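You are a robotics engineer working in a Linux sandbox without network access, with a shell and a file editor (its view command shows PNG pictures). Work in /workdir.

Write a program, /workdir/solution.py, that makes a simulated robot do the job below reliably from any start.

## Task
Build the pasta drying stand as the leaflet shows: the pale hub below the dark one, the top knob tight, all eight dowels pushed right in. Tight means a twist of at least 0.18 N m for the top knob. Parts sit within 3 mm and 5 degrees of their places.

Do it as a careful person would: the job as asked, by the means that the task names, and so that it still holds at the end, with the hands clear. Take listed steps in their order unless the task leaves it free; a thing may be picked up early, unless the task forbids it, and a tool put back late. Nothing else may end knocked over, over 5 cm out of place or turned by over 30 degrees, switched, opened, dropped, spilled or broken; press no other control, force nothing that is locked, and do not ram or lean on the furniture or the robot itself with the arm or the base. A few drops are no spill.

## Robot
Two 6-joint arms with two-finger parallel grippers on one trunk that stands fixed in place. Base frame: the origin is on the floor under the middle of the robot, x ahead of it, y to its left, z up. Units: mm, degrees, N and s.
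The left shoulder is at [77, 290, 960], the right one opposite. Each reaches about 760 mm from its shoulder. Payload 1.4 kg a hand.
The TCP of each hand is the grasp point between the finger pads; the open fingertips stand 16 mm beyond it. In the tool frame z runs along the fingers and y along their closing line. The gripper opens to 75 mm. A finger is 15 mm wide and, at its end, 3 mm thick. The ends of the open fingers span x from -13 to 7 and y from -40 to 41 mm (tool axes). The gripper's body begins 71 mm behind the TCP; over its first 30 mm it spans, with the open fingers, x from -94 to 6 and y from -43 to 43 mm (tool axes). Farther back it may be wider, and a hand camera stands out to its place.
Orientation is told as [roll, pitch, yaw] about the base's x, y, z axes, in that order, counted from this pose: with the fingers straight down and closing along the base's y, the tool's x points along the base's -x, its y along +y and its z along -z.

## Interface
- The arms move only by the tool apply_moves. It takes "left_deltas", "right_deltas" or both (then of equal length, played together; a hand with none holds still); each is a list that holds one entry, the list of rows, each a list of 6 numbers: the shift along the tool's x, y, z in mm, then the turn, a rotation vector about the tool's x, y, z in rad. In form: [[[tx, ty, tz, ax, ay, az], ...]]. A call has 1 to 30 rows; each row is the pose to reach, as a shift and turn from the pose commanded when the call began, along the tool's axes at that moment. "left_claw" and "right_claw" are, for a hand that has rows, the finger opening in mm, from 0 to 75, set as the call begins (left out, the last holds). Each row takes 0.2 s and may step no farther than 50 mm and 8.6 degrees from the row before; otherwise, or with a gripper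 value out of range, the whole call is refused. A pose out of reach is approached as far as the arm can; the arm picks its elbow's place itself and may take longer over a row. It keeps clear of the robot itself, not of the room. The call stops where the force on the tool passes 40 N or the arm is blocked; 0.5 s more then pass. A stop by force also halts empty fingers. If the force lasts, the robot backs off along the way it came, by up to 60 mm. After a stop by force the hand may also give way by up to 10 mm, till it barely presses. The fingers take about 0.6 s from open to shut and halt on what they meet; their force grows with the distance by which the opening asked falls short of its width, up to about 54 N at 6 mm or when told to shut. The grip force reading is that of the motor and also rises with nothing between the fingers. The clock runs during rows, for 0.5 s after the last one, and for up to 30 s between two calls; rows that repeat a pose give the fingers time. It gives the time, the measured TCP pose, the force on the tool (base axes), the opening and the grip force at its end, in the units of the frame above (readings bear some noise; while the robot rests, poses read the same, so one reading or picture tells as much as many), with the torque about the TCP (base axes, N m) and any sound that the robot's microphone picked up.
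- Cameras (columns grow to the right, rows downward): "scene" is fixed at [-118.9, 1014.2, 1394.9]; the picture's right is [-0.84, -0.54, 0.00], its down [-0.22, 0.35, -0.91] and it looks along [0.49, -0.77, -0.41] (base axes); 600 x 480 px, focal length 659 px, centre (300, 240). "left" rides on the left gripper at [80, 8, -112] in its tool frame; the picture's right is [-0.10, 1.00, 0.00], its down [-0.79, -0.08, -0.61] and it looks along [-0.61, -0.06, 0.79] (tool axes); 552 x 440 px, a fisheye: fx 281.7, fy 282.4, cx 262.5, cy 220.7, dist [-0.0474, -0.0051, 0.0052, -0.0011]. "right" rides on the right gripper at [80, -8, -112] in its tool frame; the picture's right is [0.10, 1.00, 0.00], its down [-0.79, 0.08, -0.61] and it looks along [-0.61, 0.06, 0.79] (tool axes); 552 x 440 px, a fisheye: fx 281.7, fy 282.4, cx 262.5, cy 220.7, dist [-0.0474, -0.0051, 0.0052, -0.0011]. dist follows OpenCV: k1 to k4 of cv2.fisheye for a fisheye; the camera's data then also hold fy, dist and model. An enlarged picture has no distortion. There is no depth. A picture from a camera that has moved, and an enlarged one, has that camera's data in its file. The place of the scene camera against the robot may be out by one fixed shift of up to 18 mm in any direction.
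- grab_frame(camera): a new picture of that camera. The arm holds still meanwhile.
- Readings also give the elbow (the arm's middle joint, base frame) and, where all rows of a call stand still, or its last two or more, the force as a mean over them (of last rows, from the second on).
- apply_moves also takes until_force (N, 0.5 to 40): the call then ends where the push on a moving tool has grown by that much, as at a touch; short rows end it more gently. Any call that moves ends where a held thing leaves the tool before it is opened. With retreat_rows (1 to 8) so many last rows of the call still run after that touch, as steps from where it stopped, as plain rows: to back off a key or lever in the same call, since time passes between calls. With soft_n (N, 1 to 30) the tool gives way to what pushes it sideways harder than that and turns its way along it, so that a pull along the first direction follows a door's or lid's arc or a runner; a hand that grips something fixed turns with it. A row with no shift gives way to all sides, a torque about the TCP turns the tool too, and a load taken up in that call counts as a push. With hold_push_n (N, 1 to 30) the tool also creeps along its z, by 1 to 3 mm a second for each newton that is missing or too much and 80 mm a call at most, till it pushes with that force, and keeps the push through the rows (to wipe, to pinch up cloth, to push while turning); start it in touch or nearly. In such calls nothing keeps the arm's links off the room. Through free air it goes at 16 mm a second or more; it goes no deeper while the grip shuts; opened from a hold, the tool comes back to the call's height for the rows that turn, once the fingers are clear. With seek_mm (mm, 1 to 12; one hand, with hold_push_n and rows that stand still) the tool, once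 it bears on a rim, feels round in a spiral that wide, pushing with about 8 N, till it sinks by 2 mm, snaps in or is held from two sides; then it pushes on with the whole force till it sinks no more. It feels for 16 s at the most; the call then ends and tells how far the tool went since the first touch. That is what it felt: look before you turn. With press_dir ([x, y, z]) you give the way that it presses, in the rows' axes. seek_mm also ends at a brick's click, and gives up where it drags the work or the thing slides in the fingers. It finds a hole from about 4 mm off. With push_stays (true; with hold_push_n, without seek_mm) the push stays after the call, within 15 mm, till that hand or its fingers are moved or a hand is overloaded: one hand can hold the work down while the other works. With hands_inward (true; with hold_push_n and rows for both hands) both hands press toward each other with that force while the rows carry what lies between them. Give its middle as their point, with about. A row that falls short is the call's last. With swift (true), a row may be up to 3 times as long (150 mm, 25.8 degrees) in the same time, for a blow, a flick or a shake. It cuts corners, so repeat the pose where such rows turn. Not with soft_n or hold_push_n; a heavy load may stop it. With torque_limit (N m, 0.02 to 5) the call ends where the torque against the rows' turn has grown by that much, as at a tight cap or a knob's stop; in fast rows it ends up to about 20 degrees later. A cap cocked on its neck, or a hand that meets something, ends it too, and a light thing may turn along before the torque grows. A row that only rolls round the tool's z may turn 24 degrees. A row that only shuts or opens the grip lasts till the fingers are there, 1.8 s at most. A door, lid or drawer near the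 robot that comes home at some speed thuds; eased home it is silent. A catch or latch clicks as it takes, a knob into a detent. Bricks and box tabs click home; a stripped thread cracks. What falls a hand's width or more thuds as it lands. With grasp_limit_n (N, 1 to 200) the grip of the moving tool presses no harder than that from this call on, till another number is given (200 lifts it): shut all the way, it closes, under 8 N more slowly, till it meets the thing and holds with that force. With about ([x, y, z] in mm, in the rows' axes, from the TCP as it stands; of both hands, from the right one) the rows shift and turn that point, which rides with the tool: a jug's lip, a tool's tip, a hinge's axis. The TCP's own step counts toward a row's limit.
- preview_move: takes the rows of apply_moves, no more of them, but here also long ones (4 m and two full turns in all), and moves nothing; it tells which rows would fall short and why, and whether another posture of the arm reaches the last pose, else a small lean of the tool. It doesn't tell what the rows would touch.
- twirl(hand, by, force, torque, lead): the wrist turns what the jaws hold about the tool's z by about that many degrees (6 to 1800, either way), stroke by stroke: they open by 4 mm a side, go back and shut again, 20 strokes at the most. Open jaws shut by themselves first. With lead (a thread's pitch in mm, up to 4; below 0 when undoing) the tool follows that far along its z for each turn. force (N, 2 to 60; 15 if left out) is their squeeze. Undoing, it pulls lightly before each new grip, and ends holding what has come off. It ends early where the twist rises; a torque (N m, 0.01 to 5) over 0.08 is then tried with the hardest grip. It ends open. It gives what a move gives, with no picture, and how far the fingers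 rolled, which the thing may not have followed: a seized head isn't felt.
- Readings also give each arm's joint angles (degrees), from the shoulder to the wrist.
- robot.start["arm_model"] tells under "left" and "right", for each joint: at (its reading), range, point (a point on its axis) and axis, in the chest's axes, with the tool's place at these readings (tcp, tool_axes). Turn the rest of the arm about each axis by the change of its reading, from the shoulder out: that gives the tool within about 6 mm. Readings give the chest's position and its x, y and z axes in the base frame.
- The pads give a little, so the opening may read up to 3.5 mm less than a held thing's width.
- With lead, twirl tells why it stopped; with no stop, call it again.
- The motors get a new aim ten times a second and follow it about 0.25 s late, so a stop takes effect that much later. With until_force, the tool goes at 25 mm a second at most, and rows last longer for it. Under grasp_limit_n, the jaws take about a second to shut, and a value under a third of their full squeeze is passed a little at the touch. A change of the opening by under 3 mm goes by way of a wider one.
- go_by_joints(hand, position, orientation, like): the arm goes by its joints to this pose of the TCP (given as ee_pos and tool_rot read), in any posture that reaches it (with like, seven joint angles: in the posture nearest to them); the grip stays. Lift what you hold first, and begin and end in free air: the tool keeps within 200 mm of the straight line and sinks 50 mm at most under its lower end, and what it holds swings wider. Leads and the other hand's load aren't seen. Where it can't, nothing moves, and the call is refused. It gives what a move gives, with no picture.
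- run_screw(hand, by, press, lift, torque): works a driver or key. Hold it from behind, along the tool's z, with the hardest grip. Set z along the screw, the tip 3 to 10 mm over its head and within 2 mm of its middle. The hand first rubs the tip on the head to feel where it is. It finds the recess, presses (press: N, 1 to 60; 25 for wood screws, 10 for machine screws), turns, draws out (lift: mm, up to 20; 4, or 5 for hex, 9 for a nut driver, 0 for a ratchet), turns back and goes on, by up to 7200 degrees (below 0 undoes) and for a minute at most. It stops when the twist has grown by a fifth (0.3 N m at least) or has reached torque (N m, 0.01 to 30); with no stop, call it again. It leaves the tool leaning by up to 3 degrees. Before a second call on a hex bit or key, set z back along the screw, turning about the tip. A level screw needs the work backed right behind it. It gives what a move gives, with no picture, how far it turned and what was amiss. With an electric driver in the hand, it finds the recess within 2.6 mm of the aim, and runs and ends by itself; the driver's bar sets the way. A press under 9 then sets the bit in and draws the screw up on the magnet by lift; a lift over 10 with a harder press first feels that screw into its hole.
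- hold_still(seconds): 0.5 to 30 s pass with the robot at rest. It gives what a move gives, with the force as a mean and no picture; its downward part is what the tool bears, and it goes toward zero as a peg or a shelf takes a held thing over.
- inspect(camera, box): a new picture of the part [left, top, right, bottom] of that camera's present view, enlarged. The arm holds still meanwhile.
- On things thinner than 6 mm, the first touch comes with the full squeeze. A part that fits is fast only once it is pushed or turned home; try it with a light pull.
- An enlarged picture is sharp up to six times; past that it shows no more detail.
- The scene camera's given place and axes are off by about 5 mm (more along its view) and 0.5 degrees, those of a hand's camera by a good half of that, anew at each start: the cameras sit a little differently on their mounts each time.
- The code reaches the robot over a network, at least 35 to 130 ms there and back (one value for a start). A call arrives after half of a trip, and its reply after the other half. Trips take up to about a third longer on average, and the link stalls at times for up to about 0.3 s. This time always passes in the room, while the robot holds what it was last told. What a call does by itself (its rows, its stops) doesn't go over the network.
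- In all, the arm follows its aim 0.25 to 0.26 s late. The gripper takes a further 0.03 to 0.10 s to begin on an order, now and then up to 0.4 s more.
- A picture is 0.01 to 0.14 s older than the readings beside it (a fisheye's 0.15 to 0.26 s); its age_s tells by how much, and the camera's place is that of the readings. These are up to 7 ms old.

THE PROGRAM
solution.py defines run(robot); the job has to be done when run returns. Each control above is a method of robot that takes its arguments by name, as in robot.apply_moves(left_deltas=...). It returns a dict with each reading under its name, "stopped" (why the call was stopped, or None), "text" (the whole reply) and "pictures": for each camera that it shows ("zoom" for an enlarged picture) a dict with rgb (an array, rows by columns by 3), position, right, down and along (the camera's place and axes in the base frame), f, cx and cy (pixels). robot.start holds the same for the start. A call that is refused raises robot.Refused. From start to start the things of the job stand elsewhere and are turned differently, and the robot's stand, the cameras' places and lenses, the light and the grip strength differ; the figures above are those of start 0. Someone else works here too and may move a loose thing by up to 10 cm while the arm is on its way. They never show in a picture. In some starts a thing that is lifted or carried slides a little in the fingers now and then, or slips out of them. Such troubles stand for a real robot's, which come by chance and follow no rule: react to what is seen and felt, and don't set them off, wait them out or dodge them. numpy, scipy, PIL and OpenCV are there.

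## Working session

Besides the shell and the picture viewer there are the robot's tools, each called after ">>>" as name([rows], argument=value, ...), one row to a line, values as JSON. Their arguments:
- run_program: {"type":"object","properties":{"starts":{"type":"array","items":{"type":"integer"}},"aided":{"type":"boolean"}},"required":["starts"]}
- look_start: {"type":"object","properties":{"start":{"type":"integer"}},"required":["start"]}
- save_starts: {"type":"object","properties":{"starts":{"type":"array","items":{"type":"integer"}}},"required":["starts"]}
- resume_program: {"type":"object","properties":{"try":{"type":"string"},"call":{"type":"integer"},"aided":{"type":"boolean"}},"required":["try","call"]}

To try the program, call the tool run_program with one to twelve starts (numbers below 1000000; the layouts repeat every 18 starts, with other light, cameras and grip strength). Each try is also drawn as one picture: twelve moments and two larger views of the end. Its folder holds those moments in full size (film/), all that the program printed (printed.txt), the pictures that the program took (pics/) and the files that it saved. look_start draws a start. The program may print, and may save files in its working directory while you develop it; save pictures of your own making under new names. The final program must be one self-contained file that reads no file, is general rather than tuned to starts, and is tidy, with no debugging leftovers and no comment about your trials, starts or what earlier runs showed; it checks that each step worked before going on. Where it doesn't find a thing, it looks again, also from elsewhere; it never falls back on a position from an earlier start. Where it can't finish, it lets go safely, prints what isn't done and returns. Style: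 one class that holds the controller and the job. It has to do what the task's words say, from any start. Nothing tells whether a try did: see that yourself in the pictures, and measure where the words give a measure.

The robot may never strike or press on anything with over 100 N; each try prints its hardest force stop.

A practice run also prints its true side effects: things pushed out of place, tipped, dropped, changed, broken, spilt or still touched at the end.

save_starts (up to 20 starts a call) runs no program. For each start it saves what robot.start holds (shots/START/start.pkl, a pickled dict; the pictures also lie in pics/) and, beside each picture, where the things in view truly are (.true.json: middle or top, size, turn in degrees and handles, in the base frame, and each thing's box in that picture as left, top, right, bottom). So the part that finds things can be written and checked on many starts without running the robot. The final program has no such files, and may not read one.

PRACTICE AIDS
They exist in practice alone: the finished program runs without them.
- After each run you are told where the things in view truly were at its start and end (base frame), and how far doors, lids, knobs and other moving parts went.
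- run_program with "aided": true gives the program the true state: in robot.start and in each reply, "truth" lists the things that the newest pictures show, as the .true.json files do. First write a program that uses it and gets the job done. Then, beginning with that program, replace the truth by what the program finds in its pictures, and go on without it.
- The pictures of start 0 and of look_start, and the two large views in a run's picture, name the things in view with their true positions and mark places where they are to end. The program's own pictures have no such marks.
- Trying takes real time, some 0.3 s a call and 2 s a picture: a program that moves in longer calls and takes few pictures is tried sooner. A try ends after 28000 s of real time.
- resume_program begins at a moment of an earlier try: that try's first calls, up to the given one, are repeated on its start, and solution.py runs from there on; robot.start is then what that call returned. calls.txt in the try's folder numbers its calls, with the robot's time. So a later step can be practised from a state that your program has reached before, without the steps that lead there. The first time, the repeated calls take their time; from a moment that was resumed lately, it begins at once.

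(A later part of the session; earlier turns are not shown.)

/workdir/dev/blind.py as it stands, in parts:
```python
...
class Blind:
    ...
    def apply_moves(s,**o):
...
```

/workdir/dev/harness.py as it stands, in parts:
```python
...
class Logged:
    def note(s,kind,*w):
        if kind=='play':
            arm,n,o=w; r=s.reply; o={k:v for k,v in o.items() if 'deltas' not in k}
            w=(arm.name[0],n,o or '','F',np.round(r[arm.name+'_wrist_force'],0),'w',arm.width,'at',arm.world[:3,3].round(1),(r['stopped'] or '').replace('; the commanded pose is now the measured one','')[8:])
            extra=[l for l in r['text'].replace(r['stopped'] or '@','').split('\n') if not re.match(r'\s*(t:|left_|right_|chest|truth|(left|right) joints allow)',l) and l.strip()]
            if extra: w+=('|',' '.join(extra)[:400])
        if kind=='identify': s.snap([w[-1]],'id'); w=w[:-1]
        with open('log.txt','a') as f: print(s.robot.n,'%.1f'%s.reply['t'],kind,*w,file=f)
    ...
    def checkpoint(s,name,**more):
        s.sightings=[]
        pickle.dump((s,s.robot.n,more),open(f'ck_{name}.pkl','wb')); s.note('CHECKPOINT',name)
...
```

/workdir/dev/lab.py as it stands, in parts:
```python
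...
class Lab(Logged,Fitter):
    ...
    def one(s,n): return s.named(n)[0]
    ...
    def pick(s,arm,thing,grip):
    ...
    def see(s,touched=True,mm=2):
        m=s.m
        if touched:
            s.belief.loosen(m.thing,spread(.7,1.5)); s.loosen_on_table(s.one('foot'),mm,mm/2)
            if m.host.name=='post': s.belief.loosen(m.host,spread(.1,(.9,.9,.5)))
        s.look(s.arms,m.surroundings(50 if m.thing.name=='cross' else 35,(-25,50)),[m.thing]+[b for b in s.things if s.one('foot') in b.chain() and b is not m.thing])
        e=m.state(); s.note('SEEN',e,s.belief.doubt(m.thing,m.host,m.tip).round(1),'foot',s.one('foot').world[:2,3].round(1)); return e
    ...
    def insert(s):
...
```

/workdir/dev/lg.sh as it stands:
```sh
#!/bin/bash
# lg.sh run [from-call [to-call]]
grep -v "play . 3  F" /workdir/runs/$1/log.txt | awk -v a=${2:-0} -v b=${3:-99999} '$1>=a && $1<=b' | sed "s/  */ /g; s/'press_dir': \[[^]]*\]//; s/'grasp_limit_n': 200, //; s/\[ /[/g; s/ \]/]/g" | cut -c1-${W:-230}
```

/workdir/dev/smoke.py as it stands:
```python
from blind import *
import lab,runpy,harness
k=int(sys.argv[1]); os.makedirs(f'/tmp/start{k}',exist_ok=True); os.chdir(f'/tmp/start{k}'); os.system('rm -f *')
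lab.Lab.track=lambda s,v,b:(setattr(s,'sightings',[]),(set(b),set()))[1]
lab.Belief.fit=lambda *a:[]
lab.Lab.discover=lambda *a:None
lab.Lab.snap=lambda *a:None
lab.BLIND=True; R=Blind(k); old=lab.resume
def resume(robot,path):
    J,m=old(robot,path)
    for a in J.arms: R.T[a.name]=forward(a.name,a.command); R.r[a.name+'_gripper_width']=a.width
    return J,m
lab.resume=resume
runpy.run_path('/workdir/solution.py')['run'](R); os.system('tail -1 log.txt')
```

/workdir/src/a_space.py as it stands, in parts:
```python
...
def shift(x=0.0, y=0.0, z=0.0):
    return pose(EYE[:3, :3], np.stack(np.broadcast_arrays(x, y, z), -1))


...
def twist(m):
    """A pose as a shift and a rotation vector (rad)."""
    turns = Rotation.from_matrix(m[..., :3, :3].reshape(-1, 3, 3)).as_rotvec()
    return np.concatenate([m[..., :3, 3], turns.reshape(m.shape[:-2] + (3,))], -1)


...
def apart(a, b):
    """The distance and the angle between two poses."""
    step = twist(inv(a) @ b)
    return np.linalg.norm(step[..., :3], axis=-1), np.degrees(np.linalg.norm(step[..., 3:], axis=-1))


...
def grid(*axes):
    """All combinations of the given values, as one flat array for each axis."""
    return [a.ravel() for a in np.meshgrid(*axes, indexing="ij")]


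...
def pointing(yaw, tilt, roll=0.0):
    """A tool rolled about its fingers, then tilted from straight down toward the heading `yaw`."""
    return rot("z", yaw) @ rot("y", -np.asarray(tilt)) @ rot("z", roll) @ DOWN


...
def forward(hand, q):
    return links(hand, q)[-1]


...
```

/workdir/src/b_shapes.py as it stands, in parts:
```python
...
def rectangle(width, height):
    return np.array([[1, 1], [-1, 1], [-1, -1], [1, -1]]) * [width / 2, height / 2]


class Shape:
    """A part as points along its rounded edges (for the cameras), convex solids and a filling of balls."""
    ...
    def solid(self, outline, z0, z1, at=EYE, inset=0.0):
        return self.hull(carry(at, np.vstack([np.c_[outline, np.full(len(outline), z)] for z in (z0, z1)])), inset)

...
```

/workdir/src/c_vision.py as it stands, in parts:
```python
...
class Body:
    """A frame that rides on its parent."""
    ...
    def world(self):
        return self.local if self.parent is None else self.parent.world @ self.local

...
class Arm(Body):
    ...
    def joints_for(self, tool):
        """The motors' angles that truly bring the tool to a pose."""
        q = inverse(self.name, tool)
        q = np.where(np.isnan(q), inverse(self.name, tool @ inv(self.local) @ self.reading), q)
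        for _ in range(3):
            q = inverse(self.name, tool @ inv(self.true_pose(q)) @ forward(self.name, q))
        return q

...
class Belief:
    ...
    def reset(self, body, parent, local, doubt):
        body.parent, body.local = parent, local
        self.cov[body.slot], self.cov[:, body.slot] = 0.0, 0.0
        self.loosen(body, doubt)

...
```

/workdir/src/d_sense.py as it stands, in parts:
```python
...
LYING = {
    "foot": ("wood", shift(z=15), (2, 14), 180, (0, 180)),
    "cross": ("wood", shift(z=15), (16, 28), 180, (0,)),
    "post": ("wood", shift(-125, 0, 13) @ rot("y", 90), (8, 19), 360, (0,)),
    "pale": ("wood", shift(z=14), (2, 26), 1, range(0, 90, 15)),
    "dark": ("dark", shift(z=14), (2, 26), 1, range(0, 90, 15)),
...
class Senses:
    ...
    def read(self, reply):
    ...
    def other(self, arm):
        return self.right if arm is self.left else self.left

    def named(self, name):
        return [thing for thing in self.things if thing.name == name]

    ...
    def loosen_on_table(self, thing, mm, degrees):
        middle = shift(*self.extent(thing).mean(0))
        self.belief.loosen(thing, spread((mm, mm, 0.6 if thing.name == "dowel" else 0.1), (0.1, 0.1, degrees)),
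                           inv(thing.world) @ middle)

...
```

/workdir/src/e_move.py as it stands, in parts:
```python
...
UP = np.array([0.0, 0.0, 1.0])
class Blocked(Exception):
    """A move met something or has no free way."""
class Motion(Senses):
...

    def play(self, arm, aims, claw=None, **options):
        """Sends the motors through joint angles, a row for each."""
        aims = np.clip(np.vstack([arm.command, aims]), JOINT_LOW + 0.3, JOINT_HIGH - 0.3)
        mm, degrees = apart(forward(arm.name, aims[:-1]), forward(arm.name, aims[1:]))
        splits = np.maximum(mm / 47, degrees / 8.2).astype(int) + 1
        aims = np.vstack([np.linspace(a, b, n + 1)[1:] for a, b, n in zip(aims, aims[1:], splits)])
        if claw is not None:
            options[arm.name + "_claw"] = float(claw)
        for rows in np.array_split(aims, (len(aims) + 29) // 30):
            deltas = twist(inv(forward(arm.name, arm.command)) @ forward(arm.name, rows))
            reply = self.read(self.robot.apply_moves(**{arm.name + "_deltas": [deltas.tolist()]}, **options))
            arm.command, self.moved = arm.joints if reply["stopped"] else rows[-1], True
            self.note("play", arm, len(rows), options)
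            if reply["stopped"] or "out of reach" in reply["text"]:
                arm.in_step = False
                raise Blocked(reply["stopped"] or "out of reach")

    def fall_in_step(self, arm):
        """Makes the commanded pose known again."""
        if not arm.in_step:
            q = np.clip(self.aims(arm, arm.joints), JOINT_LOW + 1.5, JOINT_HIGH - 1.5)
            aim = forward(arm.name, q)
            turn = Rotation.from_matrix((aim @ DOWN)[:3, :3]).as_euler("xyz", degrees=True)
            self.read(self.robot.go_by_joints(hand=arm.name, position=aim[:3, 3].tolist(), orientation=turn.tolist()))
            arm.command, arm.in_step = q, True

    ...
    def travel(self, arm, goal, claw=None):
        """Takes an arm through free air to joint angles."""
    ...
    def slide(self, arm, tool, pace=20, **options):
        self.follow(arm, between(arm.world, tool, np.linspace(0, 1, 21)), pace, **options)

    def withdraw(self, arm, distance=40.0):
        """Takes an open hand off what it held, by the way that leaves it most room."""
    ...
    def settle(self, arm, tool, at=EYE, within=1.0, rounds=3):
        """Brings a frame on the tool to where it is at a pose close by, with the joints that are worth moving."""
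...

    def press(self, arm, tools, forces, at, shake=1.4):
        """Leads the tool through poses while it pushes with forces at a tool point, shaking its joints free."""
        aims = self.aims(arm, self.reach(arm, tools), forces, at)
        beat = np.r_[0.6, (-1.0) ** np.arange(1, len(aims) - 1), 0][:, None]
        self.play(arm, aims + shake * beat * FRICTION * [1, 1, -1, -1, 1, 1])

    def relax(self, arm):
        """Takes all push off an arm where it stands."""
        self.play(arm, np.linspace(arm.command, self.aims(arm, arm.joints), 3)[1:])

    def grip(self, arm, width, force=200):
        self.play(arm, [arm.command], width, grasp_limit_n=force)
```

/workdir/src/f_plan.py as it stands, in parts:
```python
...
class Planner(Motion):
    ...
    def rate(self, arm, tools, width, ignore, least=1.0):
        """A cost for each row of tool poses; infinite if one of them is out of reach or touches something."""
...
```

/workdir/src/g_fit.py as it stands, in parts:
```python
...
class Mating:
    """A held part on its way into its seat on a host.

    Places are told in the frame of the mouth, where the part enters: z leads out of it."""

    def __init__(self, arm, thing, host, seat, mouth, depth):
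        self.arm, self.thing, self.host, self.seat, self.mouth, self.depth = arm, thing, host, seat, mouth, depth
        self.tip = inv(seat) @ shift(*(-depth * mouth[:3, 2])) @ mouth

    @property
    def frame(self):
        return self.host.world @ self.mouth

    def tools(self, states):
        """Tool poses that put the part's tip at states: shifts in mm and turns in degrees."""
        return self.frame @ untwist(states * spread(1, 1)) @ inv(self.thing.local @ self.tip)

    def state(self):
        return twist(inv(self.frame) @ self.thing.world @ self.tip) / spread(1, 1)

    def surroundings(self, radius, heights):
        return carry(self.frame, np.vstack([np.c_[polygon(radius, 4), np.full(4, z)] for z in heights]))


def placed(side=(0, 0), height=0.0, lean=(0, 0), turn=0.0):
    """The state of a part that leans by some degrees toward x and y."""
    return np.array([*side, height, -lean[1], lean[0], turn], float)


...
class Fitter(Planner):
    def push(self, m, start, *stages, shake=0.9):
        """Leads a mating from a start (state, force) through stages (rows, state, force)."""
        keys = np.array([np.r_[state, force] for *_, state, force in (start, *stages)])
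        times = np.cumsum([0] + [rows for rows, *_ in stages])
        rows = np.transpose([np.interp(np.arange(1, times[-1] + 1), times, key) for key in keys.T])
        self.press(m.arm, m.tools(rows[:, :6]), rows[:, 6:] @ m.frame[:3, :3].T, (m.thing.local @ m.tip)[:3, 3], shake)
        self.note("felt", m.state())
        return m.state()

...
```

```bash
cd /workdir; python3 - <<'EOF'
import re
p='src/e_move.py'; s=open(p).read()
old=s[s.index('    def play(self'):s.index('    def fall_in_step')]
new='''    def play(self, arm, aims, claw=None, partner=None, **options):
        """Sends the motors through joint angles, a row for each; `partner` holds those of the other arm."""
        arms, aims = ([arm], [aims]) if partner is None else ([arm, self.other(arm)], [aims, partner])
        aims = np.stack([np.vstack([a.command, rows]) for a, rows in zip(arms, aims)], 1)
        aims = np.clip(aims, JOINT_LOW + 0.3, JOINT_HIGH - 0.3)
        poses = np.stack([forward(a.name, aims[:, i]) for i, a in enumerate(arms)], 1)
        mm, degrees = apart(poses[:-1], poses[1:])
        splits = np.maximum(mm / 47, degrees / 8.2).max(1).astype(int) + 1
        aims = np.vstack([np.linspace(a, b, n + 1)[1:] for a, b, n in zip(aims, aims[1:], splits)])
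        if claw is not None:
            options[arm.name + "_claw"] = float(claw)
        for rows in np.array_split(aims, (len(aims) + 29) // 30):
            deltas = {a.name + "_deltas": [twist(inv(forward(a.name, a.command)) @ forward(a.name, rows[:, i])).tolist()]
                      for i, a in enumerate(arms)}
            reply = self.read(self.robot.apply_moves(**deltas, **options))
            self.moved, trouble = True, reply["stopped"] or ("out of reach" in reply["text"] and "out of reach")
            for i, a in enumerate(arms):
                a.command, a.in_step = a.joints if reply["stopped"] else rows[-1, i], a.in_step and not trouble
            self.note("play", arm, len(rows), options)
            if trouble:
                raise Blocked(trouble)

'''
s=s.replace(old,new)
s=s.replace('''    def press(self, arm, tools, forces, at, shake=1.4):''','''    def press(self, arm, tools, forces, at, shake=1.4, partner=None):''').replace("FRICTION * [1, 1, -1, -1, 1, 1])","FRICTION * [1, 1, -1, -1, 1, 1], partner=partner)")
open(p,'w').write(s)
p='src/g_fit.py'; s=open(p).read()
s=s.replace('''        self.press(m.arm, m.tools(rows[:, :6]), rows[:, 6:] @ m.frame[:3, :3].T, (m.thing.local @ m.tip)[:3, 3], shake)
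''','''        forces = rows[:, 6:] @ m.frame[:3, :3].T
        brace = m.brace and self.aims(self.other(m.arm), np.tile(m.brace[0], (len(rows), 1)), -m.brace[1] * forces - 5 * UP)
        self.press(m.arm, m.tools(rows[:, :6]), forces, (m.thing.local @ m.tip)[:3, 3], shake, brace)
''').replace('''    Places are told in the frame of the mouth, where the part enters: z leads out of it."""
''','''    Places are told in the frame of the mouth, where the part enters: z leads out of it."""
    brace = None
''')
open(p,'w').write(s)
EOF
cat >> dev/lab.py <<'EOF'
    def knob_tool(s,heading,tilt=44):
        p=s.one('knob').world[:3,3]; mid=np.degrees(np.arctan2(p[1]+300,p[0]-60))
        return shift(*p)@rot('z',heading+mid)@shift(z=23)@pointing(0,tilt)@shift(z=-6)
    def dowel_grip(s,place=-12,tilt=32,depth=7): return inv(LYING['dowel'][1])@shift(place,0,17)@pointing(0,tilt)@shift(z=-depth)
    def fetch_dowel(s):
        L=s.left; d=min((d for d in s.named('dowel') if d.parent is None),key=lambda b:b.world[0,3]); g=s.dowel_grip()
        flip,roll=grid((0,180),np.arange(-40,41,5.)); syms=rot('x',flip)@rot('z',roll)
        c=s.rate(L,shift(z=np.array([0,20,45]))@(d.world@syms@g)[:,None],28,(d,s.right))+abs(roll)/40; i=c.argmin()
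        s.belief.reset(d,None,d.world@syms[i],np.zeros(6)); s.loosen_on_table(d,3,2); s.note('dowel',flip[i],roll[i],c[i])
        s.pick(L,d,g); return d
    def aim_dowel(s,d,hubname,taken=()):
        L=s.left; hub=s.one(hubname); k,roll=grid([k for k in range(4) if k not in taken],np.arange(-90,91,10.))
        mouths=rot('z',(45 if hubname=='pale' else 0)+90*k)@shift(28)@rot('y',90); seats=mouths@shift(z=80-17)@rot('x',180)@rot('z',roll)
        T=(hub.world@mouths)[:,None]@shift(z=np.array([0,20,45]))@(inv(mouths)@seats)[:,None]@inv(d.local)
        c=s.rate(L,T,20,(d,))+abs(roll)/60; i=c.argmin(); s.note('hole',k[i],roll[i],c[i])
        s.m=m=Mating(L,d,hub,seats[i],mouths[i],17); m.k=k[i]
        s.travel(L,L.joints_for(m.tools(placed(height=30)))); return m
EOF
cat > solution.py <<'EOF'
import sys; sys.path.insert(0,'/workdir/dev')
from lab import *
def run(robot):
    s,_=resume(robot,'030_start3/ck_t4.pkl'); R=s.right; L=s.left
    rack=Body('rack',shift(561,386,740)@rot('z',-5)); rack.shape=Shape('dark'); s.fixtures.append(rack)
    for y in (50,-50): rack.shape.solid(rectangle(324,16)+[0,y],0,16)
    s.relax(L); s.grip(L,68); s.withdraw(L)
    s.slide(R,s.knob_tool(0,36)); s.settle(R,s.knob_tool(0,36),within=1.5,rounds=2); s.grip(R,0,40)
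    d=s.fetch_dowel(); m=s.aim_dowel(d,'pale'); m.brace=(R.joints,0.65)
    s.see(); s.checkpoint('dowel')
    at=d.local@m.tip
    s.slide(L,m.tools(placed(height=8))); s.settle(L,m.tools(placed(height=6)),at,1.5,2); s.see(False)
    s.settle(L,m.tools(placed(height=3)),at,1.0,3); s.see(False); s.checkpoint('near')
    aim=placed(height=-1); F=-2*UP
    s.push(m,(placed(height=3),0*UP),(3,aim,0*UP),(3,aim,F),(4,aim,F),shake=1.1); s.see()
    for f in (2.5,2.5,4,6,9,13):
        e=m.state(); aim=placed(height=e[2]-4); G=-f*UP
        s.push(m,(placed(height=e[2]),F),(4,aim,G),(4,aim,G),shake=1.0); F=G; s.note('FORCE',f); s.see(); 
    s.push(m,(aim,F),(4,m.state(),0*UP),(1,m.state(),0*UP)); s.see(); s.checkpoint('pushed')
    e=m.state(); s.push(m,(e,0*UP),(3,e+placed(height=2),2*UP),(4,e+placed(height=2),2*UP)); s.see()
EOF
cd dev; python3 -W ignore smoke.py 3; grep "dowel\|hole" /tmp/start3/log.txt | head
```

```text
768 54.9 SEEN [ -69.55    5.25 -219.92    4.23   15.96   -3.79] [ 8.6 15.7  7.8  6.6  5.2  5.2] foot [411.   60.3]
678 8.0 dowel 180 0.0 0.4110808621210631
693 18.1 hole 3 0.0 0.28323141296656923
699 23.8 CHECKPOINT dowel
```

>>> resume_program(try="030_start3", call=672, aided=true)

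```text
start 3: the program crashed; ended at 1050 s after 71 calls; force stops 0; side effects: tree arm is still touched; tree knob is still touched; picture: runs/031_start3/film.png
truly, at the start (base frame, mm): drilled foot bar middle [442.0, 62.0, 755.0], turned 168.0 degrees; cross bar middle [540.0, 191.0, 755.0], turned -178.0 degrees; post middle [527.0, -168.0, 753.0], turned -85.0 degrees; lifting rod middle [498.0, -385.0, 818.0], turned -143.0 degrees; pale hub middle [360.0, -260.0, 754.0], turned 176.0 degrees; dowel middle [416.0, 400.0, 757.0], turned 175.0 degrees; dowel middle [458.0, 396.0, 757.0], turned 175.0 degrees; dowel middle [499.0, 392.0, 757.0], turned 175.0 degrees; dowel middle [541.0, 388.0, 757.0], turned 175.0 degrees; dark hub middle [460.0, -286.0, 754.0], turned -110.0 degrees; dowel middle [583.0, 384.0, 757.0], turned 175.0 degrees; dowel middle [625.0, 380.0, 757.0], turned 175.0 degrees; dowel middle [667.0, 376.0, 757.0], turned 175.0 degrees; dowel middle [709.0, 372.0, 757.0], turned 175.0 degrees; spacer middle [538.0, -57.0, 760.0], turned 47.0 degrees; cover disc middle [552.0, -274.0, 745.0], turned -120.0 degrees
truly, at the end (base frame, mm): drilled foot bar middle [415.0, 56.0, 755.0], turned 165.0 degrees; cross bar middle [415.0, 56.0, 755.0], turned 76.0 degrees; post middle [414.0, 57.0, 895.0], turned -15.0 degrees; lifting rod middle [314.0, 83.0, 815.0], turned -61.0 degrees; pale hub middle [414.0, 58.0, 944.0], turned 165.0 degrees; dowel middle [369.0, 137.0, 944.0], turned 30.0 degrees; dowel middle [458.0, 396.0, 757.0], turned 175.0 degrees; dowel middle [500.0, 392.0, 757.0], turned 175.0 degrees; dowel middle [542.0, 388.0, 757.0], turned 175.0 degrees; dark hub middle [414.0, 58.0, 1012.0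], turned -16.0 degrees; dowel middle [584.0, 384.0, 757.0], turned 175.0 degrees; dowel middle [626.0, 380.0, 757.0], turned 175.0 degrees; dowel middle [667.0, 376.0, 757.0], turned 175.0 degrees; dowel middle [709.0, 372.0, 757.0], turned 175.0 degrees; spacer middle [414.0, 58.0, 978.0], turned 74.0 degrees; cover disc middle [414.0, 59.0, 1031.0], turned -106.0 degrees
Traceback (most recent call last):
  File "solution.py", line 18, in run
    s.push(m,(placed(height=e[2]),F),(4,aim,G),(4,aim,G),shake=1.0); F=G; s.note('FORCE',f); s.see();
    ~~~~~~^^^^^^^^^^^^^^^^^^^^^^^^^^^^^^^^^^^^^^^^^^^^^^^^^^^^^^^^^
  File "/workdir/src/g_fit.py", line 54, in push
    self.press(m.arm, m.tools(rows[:, :6]), forces, (m.thing.local @ m.tip)[:3, 3], shake, brace)
    ~~~~~~~~~~^^^^^^^^^^^^^^^^^^^^^^^^^^^^^^^^^^^^^^^^^^^^^^^^^^^^^^^^^^^^^^^^^^^^^^^^^^^^^^^^^^^
  File "/workdir/src/e_move.py", line 208, in press
    self.play(arm, aims + shake * beat * FRICTION * [1, 1, -1, -1, 1, 1], partner=partner)
    ~~~~~~~~~^^^^^^^^^^^^^^^^^^^^^^^^^^^^^^^^^^^^^^^^^^^^^^^^^^^^^^^^^^^^^^^^^^^^^^^^^^^^^
  File "/workdir/src/e_move.py", line 128, in play
    raise Blocked(trouble)
e_move.Blocked: out of reach
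```

```bash
cd /workdir; W=330 dev/lg.sh 031_start3 673 800 | grep -v "wide"; ls runs/031_start3/z*
```

```text
673 977.8 play l 2 F [-2. -0. 1.] w 43.8 at [439.6 178.2 761.4] 
674 978.8 play l 1 {'left_claw': 68.0} F [-3. 1. 0.] w 67.6 at [440.2 178.3 762.] 
675 980.5 play l 5 F [1. 0. -2.] w 67.6 at [442.8 188.1 817.5] 
676 983.1 play r 10 F [-3. -4. -3.] w 49.8 at [410.2 58.5 1064.7] 
679 987.2 play r 1 {'grasp_limit_n': 40, 'right_claw': 0.0} F [0. -1. 0.] w 31.3 at [409.3 58.8 1069.8] 
679 987.2 dowel 180 0.0 0.4110805216167354
680 990.2 play l 12 {'left_claw': 34.0} F [1. -1. 0.] w 33.5 at [413.1 383.2 804.3] 
683 991.4 look l:dow99 l:fin98 l:fin94 [0. -0.1 0.]
684 993.5 play l 4 F [-1. 1. 1.] w 33.5 at [414.1 383.9 772.2] 
686 994.6 look l:dow97 l:fin94 l:fin100 [-0.5 0. 0.]
689 998.5 pick error [-0.13 0.58 0.65 -0.5 0. 0.14]
690 999.5 play l 1 {'left_claw': 0.0} F [-1. -0. 1.] w 8.5 at [414.1 384.7 763.] 
691 1001.1 play l 5 F [2. -0. -1.] w 8.5 at [416.5 385.8 808.1] 
694 1002.2 look l:dow97 l:fin82 l:fin91 [-0. 0. -0.1]
694 1002.2 held error [-0.26 -0.06 0.51 -0.17 0.03 0.] [0.53 0.14 0.77 0.17 0.31 2.02] 56.6
694 1002.2 hole 3 0.0 0.2854155763810222
695 1008.0 play l 22 F [-0. 0. 0.] w 8.5 at [338.6 195.3 949.] 
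700 1009.1 look l:dow96 r:dow97 r:foo89 r:cro100 r:pos77 r:pal96 r:dar94 r:spa91 r:dis60 [-0. 0.1 0.] [-0.2 -0.2 0.4]
700 1009.1 SEEN [1.17 -5.19 30.84 -0.61 -0.09 -0.66] [0.4 0.3 0.3 0.2 0.2 2.5] foot [411.1 60.3]
700 1009.1 CHECKPOINT dowel
706 1015.6 look l:dow95 l:spa95 r:dow97 r:foo89 r:cro100 r:pos75 r:pal98 r:dar94 r:spa83 r:dis59 [0.4 -0.3 -0.] [-0.1 0.1 0.3]
706 1015.6 SEEN [0.26 0.79 6.16 0.14 0.32 -0.49] [0.4 0.2 0.4 0.2 0.2 2.5] foot [411.1 60.3]
712 1021.0 look l:dow97 r:dow99 r:foo100 r:cro100 r:pos77 r:pal98 r:dar94 r:spa87 r:dis61 [0.4 -0.4 0.5] [-0. 0.1 0.2]
712 1021.0 SEEN [-0.22 -0.68 4.02 -0.53 0.5 -0.58] [0.6 0.5 0.5 0.2 0.2 2.5] foot [411.1 60.3]
712 1021.0 CHECKPOINT near
713 1024.1 play l 10 F [-1. 1. -2.] w 8.5 at [352.4 165.2 949.6] 
713 1024.1 felt [-0.31 0.61 -2.9 0.73 0.4 -0.15]
717 1025.2 look l:dow98 l:pos100 l:spa100 r:dow98 r:foo95 r:cro100 r:pos79 r:pal97 r:dar89 r:spa89 r:dis58 [0.2 -0.3 0.1] [-0.7 -0.7 -0.6]
717 1025.2 SEEN [-0.57 -0.08 -3.92 0.65 0.46 -0.17] [0.3 0.2 0.5 0.2 0.2 2.9] foot [410.6 60.8]
718 1028.5 play l 8 F [-0. -0. -3.] w 8.5 at [356.9 158.6 949.7] 
718 1028.5 felt [-0.76 -0.46 -11.9 0.66 0.71 -0.19]
718 1028.5 FORCE 2.5
722 1029.6 look l:dow98 l:pos100 r:dow97 r:foo100 r:cro100 r:pos79 r:pal98 r:dar94 r:spa85 r:dis58 [0.1 -0.1 0.1] [-0.2 -0.3 0.1]
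722 1029.6 SEEN [-0.68 0.01 -12.2 0.63 0.69 -0.22] [0.4 0.2 0.5 0.2 0.2 3.3] foot [410.7 60.9]
723 1032.8 play l 8 F [-2. 1. -2.] w 8.5 at [359.5 153.7 950.] 
723 1032.8 felt [-0.49 0.06 -17.78 0.59 0.45 -0.35]
723 1032.8 FORCE 2.5
727 1033.9 look l:dow97 l:cro100 l:pos100 r:dow97 r:foo100 r:cro100 r:pos77 r:pal98 r:dar96 r:spa87 r:dis58 [0.2 -0.2 0.1] [-0. 0. 0.1]
727 1033.9 SEEN [-0.56 0.08 -17.65 0.62 0.43 -0.3] [0.4 0.2 0.5 0.2 0.2 3.6] foot [411. 60.9]
728 1037.2 play l 8 F [-4. 5. -2.] w 8.5 at [359.4 152.1 950.4] 
728 1037.2 felt [-0.61 -0.05 -19.02 0.04 0.19 -0.35]
728 1037.2 FORCE 4
732 1038.3 look l:dow97 l:cro100 l:pos100 r:dow96 r:foo100 r:cro100 r:pos84 r:pal98 r:dar96 r:spa85 r:dis60 [0.3 -0.1 0.1] [0.3 -0.4 0.2]
732 1038.3 SEEN [-0.38 0. -17.76 0. 0.17 -0.32] [0.4 0.2 0.5 0.2 0.2 3.9] foot [411.2 60.6]
733 1041.6 play l 8 F [-5. 7. 0.] w 8.5 at [360.4 150.9 950.5] 
733 1041.6 felt [-0.66 -0.07 -19.59 0.11 0.17 -0.33]
733 1041.6 FORCE 6
737 1042.7 look l:dow97 l:cro100 l:pos100 r:dow98 r:foo100 r:cro100 r:pos77 r:pal97 r:dar99 r:spa79 MISSED disc [0.4 -0.1 0.] [0.1 -0.5 0.]
737 1042.7 SEEN [-0.36 0.04 -17.74 -0.14 -0.02 -0.25] [0.4 0.2 0.5 0.1 0.2 4.2] foot [412. 59.4]
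738 1046.2 play l 8 F [-7. 8. -1.] w 8.5 at [361.1 150.2 950.6] 
738 1046.2 felt [-0.91 -0.11 -19.34 0.01 0.08 -0.33]
738 1046.2 FORCE 9
742 1047.3 look l:dow99 l:cro100 l:pos100 r:dow97 r:foo100 r:cro99 r:pos76 r:pal98 r:dar94 r:spa83 r:dis59 [0.3 -0.1 0.1] [0.1 -1.1 0.]
742 1047.3 SEEN [-0.41 0.06 -17.71 -0.13 -0.07 -0.26] [0.4 0.2 0.5 0.1 0.2 4.5] foot [412.8 58.2]
743 1049.8 play l 8 F [-4. 8. -4.] w 8.5 at [362.2 148.8 950.7] | left hand out of reach, approached as far as the arm can: row 5 (row 5: the arm would meet the other arm; short by 9.0 mm and 1.0 degrees)
runs/031_start3/z682.jpg
runs/031_start3/z683.jpg
runs/031_start3/z686.jpg
runs/031_start3/z693.jpg
runs/031_start3/z694.jpg
runs/031_start3/z697.jpg
runs/031_start3/z698.jpg
runs/031_start3/z700.jpg
runs/031_start3/z706.jpg
runs/031_start3/z712.jpg
runs/031_start3/z715.jpg
runs/031_start3/z717.jpg
runs/031_start3/z720.jpg
runs/031_start3/z722.jpg
runs/031_start3/z725.jpg
runs/031_start3/z727.jpg
runs/031_start3/z730.jpg
runs/031_start3/z732.jpg
runs/031_start3/z735.jpg
runs/031_start3/z737.jpg
runs/031_start3/z740.jpg
runs/031_start3/z742.jpg
```

View /workdir/runs/031_start3/z712.jpg

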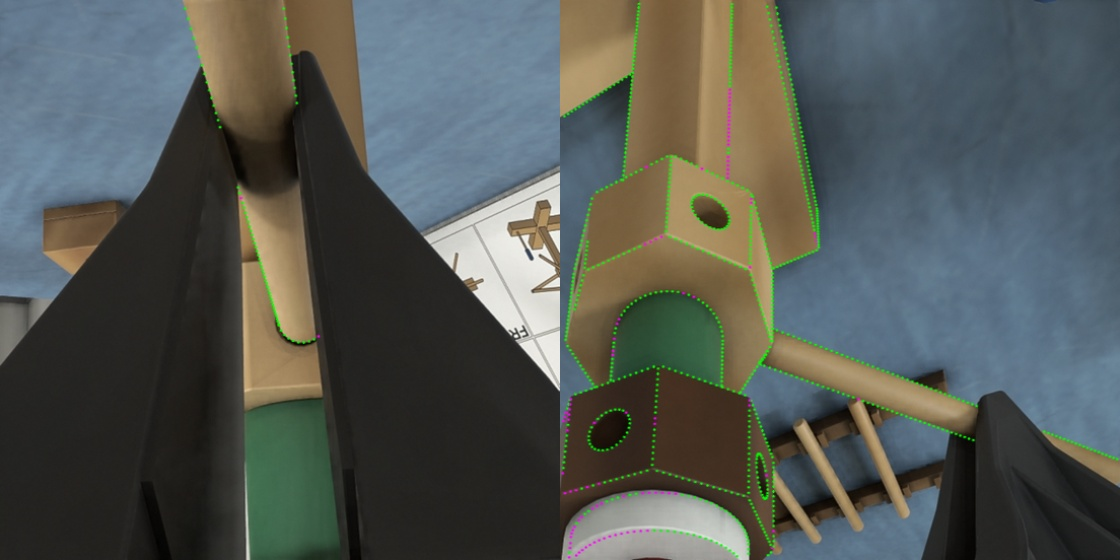

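View /workdir/runs/031_start3/z686.jpg

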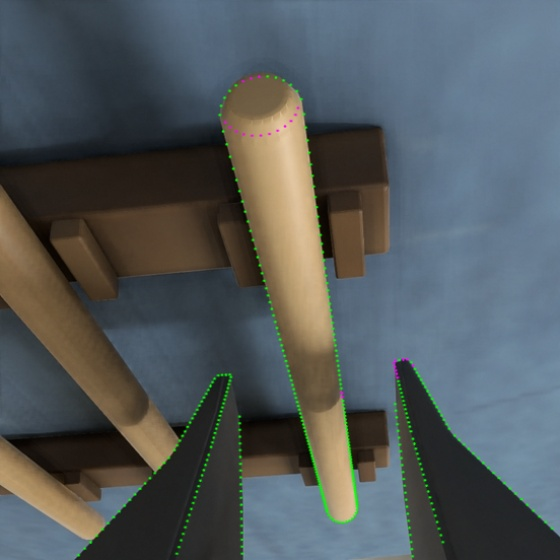

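```bash
cd /workdir
for d in runs/011_*; do echo $d $(stat -c %y $d/solution.py | cut -c12-19) $(ls -l --time-style=full-iso $d/pics | awk 'NR>1{print substr($7,1,8)}' | sort | sed -n '1p;$p' | tr '\n' ' ') $(stat -c %y $d/log.pkl $d/film.png | cut -c12-19| tr '\n' ' ') $(wc -l < $d/calls.txt) $(tail -1 $d/calls.txt | cut -c1-60); done
for r in 031_start3 025_start3; do ls -l --time-style=full-iso runs/$r | awk '{print substr($7,1,8),$9}' | sort | awk 'NR%4==0' | tr '\n' ' '; echo; done; ps aux --sort=-%mem | head -8 | cut -c1-200; nproc; free -m
```

```text
runs/011_start0 15:55:05 00:00:00 00:00:00 15:55:36 00:00:00 22 22 14.4 s grab_frame
runs/011_start1 15:55:40 00:00:00 00:00:00 15:56:06 00:00:00 22 22 15.3 s grab_frame
runs/011_start10 15:55:42 00:00:00 00:00:00 15:56:07 00:00:00 22 22 15.0 s grab_frame
runs/011_start14 15:55:05 00:00:00 00:00:00 15:55:35 00:00:00 22 22 16.1 s grab_frame
runs/011_start15 15:55:05 00:00:00 00:00:00 15:55:33 00:00:00 22 22 14.0 s grab_frame
runs/011_start17 15:55:04 00:00:00 00:00:00 15:55:35 00:00:00 22 22 14.6 s grab_frame
runs/011_start4 15:55:41 00:00:00 00:00:00 15:56:08 00:00:00 22 22 16.4 s grab_frame
runs/011_start6 15:55:38 00:00:00 00:00:00 15:56:04 00:00:00 22 22 15.6 s grab_frame
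19:11:46 solution.py 19:14:53 z693.jpg 19:15:23 ck_dowel.pkl 19:15:54 z712.jpg 19:16:26 z722.jpg 19:16:59 z732.jpg 19:17:34 pics 19:17:40 replies.pkl 
17:56:00 printed.txt 17:57:09 z243.jpg 17:57:39 z255.jpg 17:57:58 z265.jpg 17:58:28 z277.jpg 17:59:25 z301.jpg 17:59:55 ck_spacer_done.pkl 18:00:22 z328.jpg 18:00:53 z339.jpg 18:01:50 z359.jpg 18:02:21 z371.jpg 18:02:39 z381.jpg 18:03:08 z394.jpg 18:03:29 z405.jpg 18:04:23 z423.jpg 18:04:37 replies.pkl 18:05:01 film 
USER       PID %CPU %MEM    VSZ   RSS TTY      STAT START   TIME COMMAND
root         1  0.2  0.3  65828 13556 ?        S<Ll 14:08   0:43 /process_api --firecracker-init --addr 0.0.0.0:2024 --max-ws-buffer-size 32768 --block-local-connections --log-vsock-port 5002 --contro
agent      445  0.0  0.1   6088  5100 ?        Ss   14:08   0:00 bash /dev/fd/3
agent     5222  0.0  0.1   7112  4232 ?        R    19:19   0:00 ps aux --sort=-%mem
agent     5224  0.0  0.0   7696  3360 ?        S    19:19   0:00 cut -c1-200
agent     5064  0.0  0.0   6088  3292 ?        S    19:19   0:00 bash /dev/fd/3
agent     5223  0.0  0.0   7696  3232 ?        S    19:19   0:00 head -8
2
               total        used        free      shared  buff/cache   available
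Mem:            3984         241        3823          13          87        3742
Swap:              0           0           0
```

```bash
cd /workdir; cat runs/027_start3/solution.py; W=150 dev/lg.sh 027_start3 440 480 | grep -v "wide\|look"; cat runs/025_start3/solution.py; W=130 dev/lg.sh 025_start3 222 257 | grep -v "wide\|play"
```

```text
import sys; sys.path.insert(0,'/workdir/dev')
from lab import *
def run(robot):
    J,_=resume(robot,'025_start3/ck_disc_done.pkl'); s=J
    knob,post=s.one('knob'),s.one('post'); arm=s.right
    grip=shift(z=23)@pointing(0,44)@shift(z=-6)
    s.travel(s.left,s.left.rest)
    k=knob.world[:3,3]; s.belief.reset(knob,None,shift(*k)@rot('z',np.degrees(np.arctan2(k[1]+300,k[0]-60))),spread((2,2,.2),(.1,.1,.01)))
    s.pick(arm,knob,grip)
    p=post.world[:3,3]; mid=np.degrees(np.arctan2(p[1]+300,p[0]-60)); pyaw=np.degrees(np.arctan2(post.world[1,0],post.world[0,0]))
    s.m=m=Mating(arm,knob,post,shift(z=266)@rot('z',mid+25-pyaw),shift(z=279.5),13.5)
    s.travel(arm,arm.joints_for(m.tools(placed(height=20))))
    pts=m.surroundings(20,(-8,5))
    s.travel(s.left,s.lookouts(s.left,pts,arm.camera.world[:3,3]-pts.mean(0))[0],75)
    s.see(False); s.slide(arm,m.tools(placed(height=6))); s.see(False); s.checkpoint('knob')
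    s.settle(arm,m.tools(placed(height=4)),knob.local@m.tip,.8); s.see(False)
    s.push(m,(placed(height=m.state()[2]),0*UP),(4,placed(height=-1),0*UP),(3,placed(height=-2),-2.5*UP),(2,placed(height=-2),-2.5*UP)); s.see()
    for a in (0,-30):
        z=m.state()[2]
        s.follow(arm,m.tools(np.array([placed(height=z,turn=t) for t in np.linspace(a,a-30,8)])),30,-2.5*UP); s.note('turned',m.state(),s.reply['right_wrist_torque'])
    s.see(); s.checkpoint('turned')
    s.relax(arm); st=m.state(); s.push(m,(st,0*UP),(4,st,2*UP),(2,st,2*UP)); s.see()
442 576.5 pick error [0.21 -0.02 0.66 -0.26 0.65 0.07]
443 577.6 play r 1 {'right_claw': 0.0} F [0. -0. 0.] w 31.9 at [376.5 -369.3 766.8] 
444 579.2 play r 5 F [-0. 1. -2.] w 31.9 at [376.7 -370. 811.6] 
446 580.3 held error [0.54 -0.02 0.3 -0.39 0.13 0.09] [1.02 0.24 0.48 0.57 0.98 2.84] 56.8
447 585.4 play r 20 F [-4. -3. -4.] w 31.9 at [411.1 55.6 1103.] 
448 588.2 play l 11 {'left_claw': 75.0} F [1. 1. -1.] w 74.8 at [332.8 140.6 1139.7] 
452 589.3 SEEN [-2.19 -0.26 27.17 -0.39 -1.48 0.44] [0.3 0.3 0.2 0.4 0.5 2.9] foot [412.2 61.2]
456 592.7 SEEN [-0.63 0.97 5.68 -0.03 0.08 0.31] [0.2 0.2 0.1 0.4 0.4 2.9] foot [412.1 61.2]
456 592.7 CHECKPOINT knob
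462 598.1 SEEN [0.63 0.59 3.7 0.07 -0.16 0.27] [0.2 0.2 0.2 0.3 0.3 2.9] foot [412.1 61.2]
463 601.0 play r 9 F [2. 1. 4.] w 31.9 at [411.6 57.2 1073.3] 
463 601.0 felt [-0.75 0.36 -2.6 0.01 -0.07 -0.01]
467 602.1 SEEN [-0.48 1.34 -1.79 -0.4 -0.04 0.28] [0.3 0.3 0.2 0.6 0.5 3.2] foot [412.6 61.4]
468 605.4 play r 9 F [1. -0. 1.] w 31.9 at [410.2 58. 1068.3] 
468 605.4 turned [-1.22 1.52 -7.58 0.48 0.92 -29.27] [-0.01, -0.03, 0.16]
469 607.8 play r 9 F [0. 0. 2.] w 31.9 at [409.3 60.6 1068.] 
469 607.8 turned [0.09 1.88 -7.83 0.34 0.26 -59.21] [-0.02, 0.01, 0.08]
474 608.9 SEEN [0. 0.15 -7.94 -0.02 0. -57.72] [0.3 0.2 0.2 0.4 0.5 3.6] foot [412.1 59.]
474 608.9 CHECKPOINT turned
475 611.4 play r 2 F [-0. -1. -1.] w 31.9 at [410.8 57.9 1068.3] 
476 613.2 play r 6 F [-1. -2. -5.] w 31.9 at [411. 57.3 1068.9] 
476 613.2 felt [-0.55 -0.91 -6.7 -0.11 -0.34 -57.87]
480 614.3 SEEN [0.11 -0. -7.92 -0.29 -0.1 -57.45] [0.3 0.3 0.2 0.5 0.6 3.9] foot [412.1 59.6]
import sys; sys.path.insert(0,'/workdir/dev')
from lab import *
def run(robot):
    J,_=resume(robot,'023_start3/ck_pale.pkl')
    try:
        J.insert()
        for n in ('spacer','dark','disc'): J.present(n); J.insert()
    except (GiveUp,Blocked) as e: print(repr(e))
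227 303.7 look l:pal99 l:pos85 r:pal99 r:pos81 [-0.4 0.2 -0.3] [-0.1 0. -0.1]
227 303.7 SEEN [-0.97 0.39 19.3 -0.05 -0.39 -0.07] [0.2 0.1 0.2 0.1 0.1 0.4] foot [414.2 62.1]
232 308.7 look l:pal99 l:pos100 r:pal94 r:pos100 [-0.1 0.7 -0.4] [0.1 -0.1 0.]
232 308.7 SEEN [-2.33 -4.06 7.95 5.21 -5.39 0.03] [0.2 0.2 0.7 0.2 0.2 0.4] foot [414.2 62.1]
233 310.4 hover [-2.35 -2.67 3.35 5.84 -5.34 -0.03]
234 313.0 felt [-2.77 -3.59 -0.62 5.6 -5.44 0.04]
235 314.6 felt [-1.12 -3.53 -0.38 5.02 -5.16 0.33]
236 316.2 felt [0.48 0.89 -0.38 5.07 -5.23 -0.07]
237 317.9 felt [3.35 4.59 -0.31 4.94 -5.32 -0.16]
238 319.5 felt [6.26 6.6 -0.27 4.69 -5.4 -0.18]
239 321.1 felt [9.07 7.8 -0.09 4.67 -5.11 -0.29]
240 322.8 felt [11.49 10.92 -5.26 5.26 -5.5 -0.32]
240 322.8 dragged
241 325.2 felt [1.7 5.95 -15.52 1.71 -1.35 -0.04]
245 326.3 look l:pal99 r:pal99 r:pos100 [-0.2 -0.1 0.] [-0.2 0.5 0.1]
245 326.3 SEEN [-0.12 0.16 -15.47 2.82 -1.67 -0.15] [0.4 0.2 0.5 0.2 0.2 0.6] foot [413. 62.4]
245 326.3 DRAG True
246 330.4 felt [1.75 1.22 -70.12 0.83 -0.8 0.14]
250 331.5 look l:pos94 r:pal98 [-0.1 -0.1 0.] [0.1 0.1 0.1]
250 331.5 SEEN [-0.37 -0.06 -70.6 1.53 -1.28 0.43] [0.6 0.5 0.4 0.3 0.3 0.8] foot [413.3 62.6]
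257 337.3 look r:pal100 MISSED post [-0.1 0. 0.1] [-0.1 0.2 -0.]
257 337.3 SEEN [-0.28 -0.11 -104.85 0.31 -0.02 0.17] [0.5 0.4 0.3 0.5 0.5 0.8] foot [413.5 62.9]
257 337.3 CHECKPOINT pale_done
257 337.3 plan spacer right 1.8167132828860622
```

```bash
cd /workdir; cat dev/geofit.py | head -40; python3 - <<'EOF'
import cv2,numpy as np
a=cv2.imread('/workdir/runs/027_start3/z456.jpg'); b=cv2.imread('/workdir/runs/030_start3/z672.jpg')
print(a.shape,b.shape)
cv2.imwrite('/workdir/v/a.png',np.hstack([a,b[:,-560:]]))
EOF
```

```text
from geo import *
import geo
def refine(sets,G,keys,reach=1.0):
    """sets: list of (views,bodies,slack). one Gauss-Newton step on the dimensions, poses marginalised."""
    S=shapes(G); Sd={}
    for k in keys:
        g=dict(G); g[k]+=1e-4; Sd[k]=shapes(g)
    A=np.zeros((len(keys),)*2); bb=np.zeros(len(keys))
    for views,B,slack in sets:
        for b in B: b.shape=S[b.name]
        tr=[]; fit(views,B,B,slack,[reach],tr)
        Js=[];Ks=[];r=[];W=[]
        for body,view,edge,left,w,good,J,scale in tr:
            m=inv(view.camera.world)@body.world; eye=inv(m)[:3,3]
            P0=body.shape.outline(eye)[0]
            e=visible(view,body,B)
            if len(e[0])<4: continue
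            from scipy.spatial import cKDTree
            idx=cKDTree(carry(m,P0)).query(edge[0])[1]
            K=np.zeros((len(left),len(keys)))
            for j,k in enumerate(keys):
                sh=Sd[k][body.name]
                if sh.rows.shape==body.shape.rows.shape and np.abs(sh.rows-body.shape.rows).max()<1e-9: continue
                P1=sh.outline(eye)[0]
                if P1.shape!=P0.shape: continue
                K[:,j]=dot((P1-P0)[idx]@m[:3,:3].T,edge[2])/1e-4
            n=np.hypot(np.hypot(0.12,0.35/scale),reach/8)
            Js.append(J);Ks.append(K);r.append(left);W.append(w/(1+(left/(3*n))**2)**2/n**2/12)
        J,K,r,W=map(np.concatenate,(Js,Ks,r,W))
        prior=np.concatenate([np.asarray(slack[b],float)*np.repeat([1,np.pi/180],3) for b in slack])+1e-7
        H=(J.T*W)@J+np.diag(prior**-2.); C=(J.T*W)@K
        A+=(K.T*W)@K-C.T@np.linalg.solve(H,C); bb+=(K.T*W)@r-C.T@np.linalg.solve(H,(J.T*W)@r)
    A+=np.eye(len(keys))/2**2
    d=np.linalg.solve(A,bb); sd=np.sqrt(np.diag(np.linalg.inv(A)))
    G=dict(G)
    for k,x in zip(keys,d): G[k]=round(G[k]+x if k[0]=='f' else max(G[k]+x,0.05),3)+1e-3*0.37
    return G,dict(zip(keys,sd))
(560, 1120, 3) (560, 560, 3)
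```

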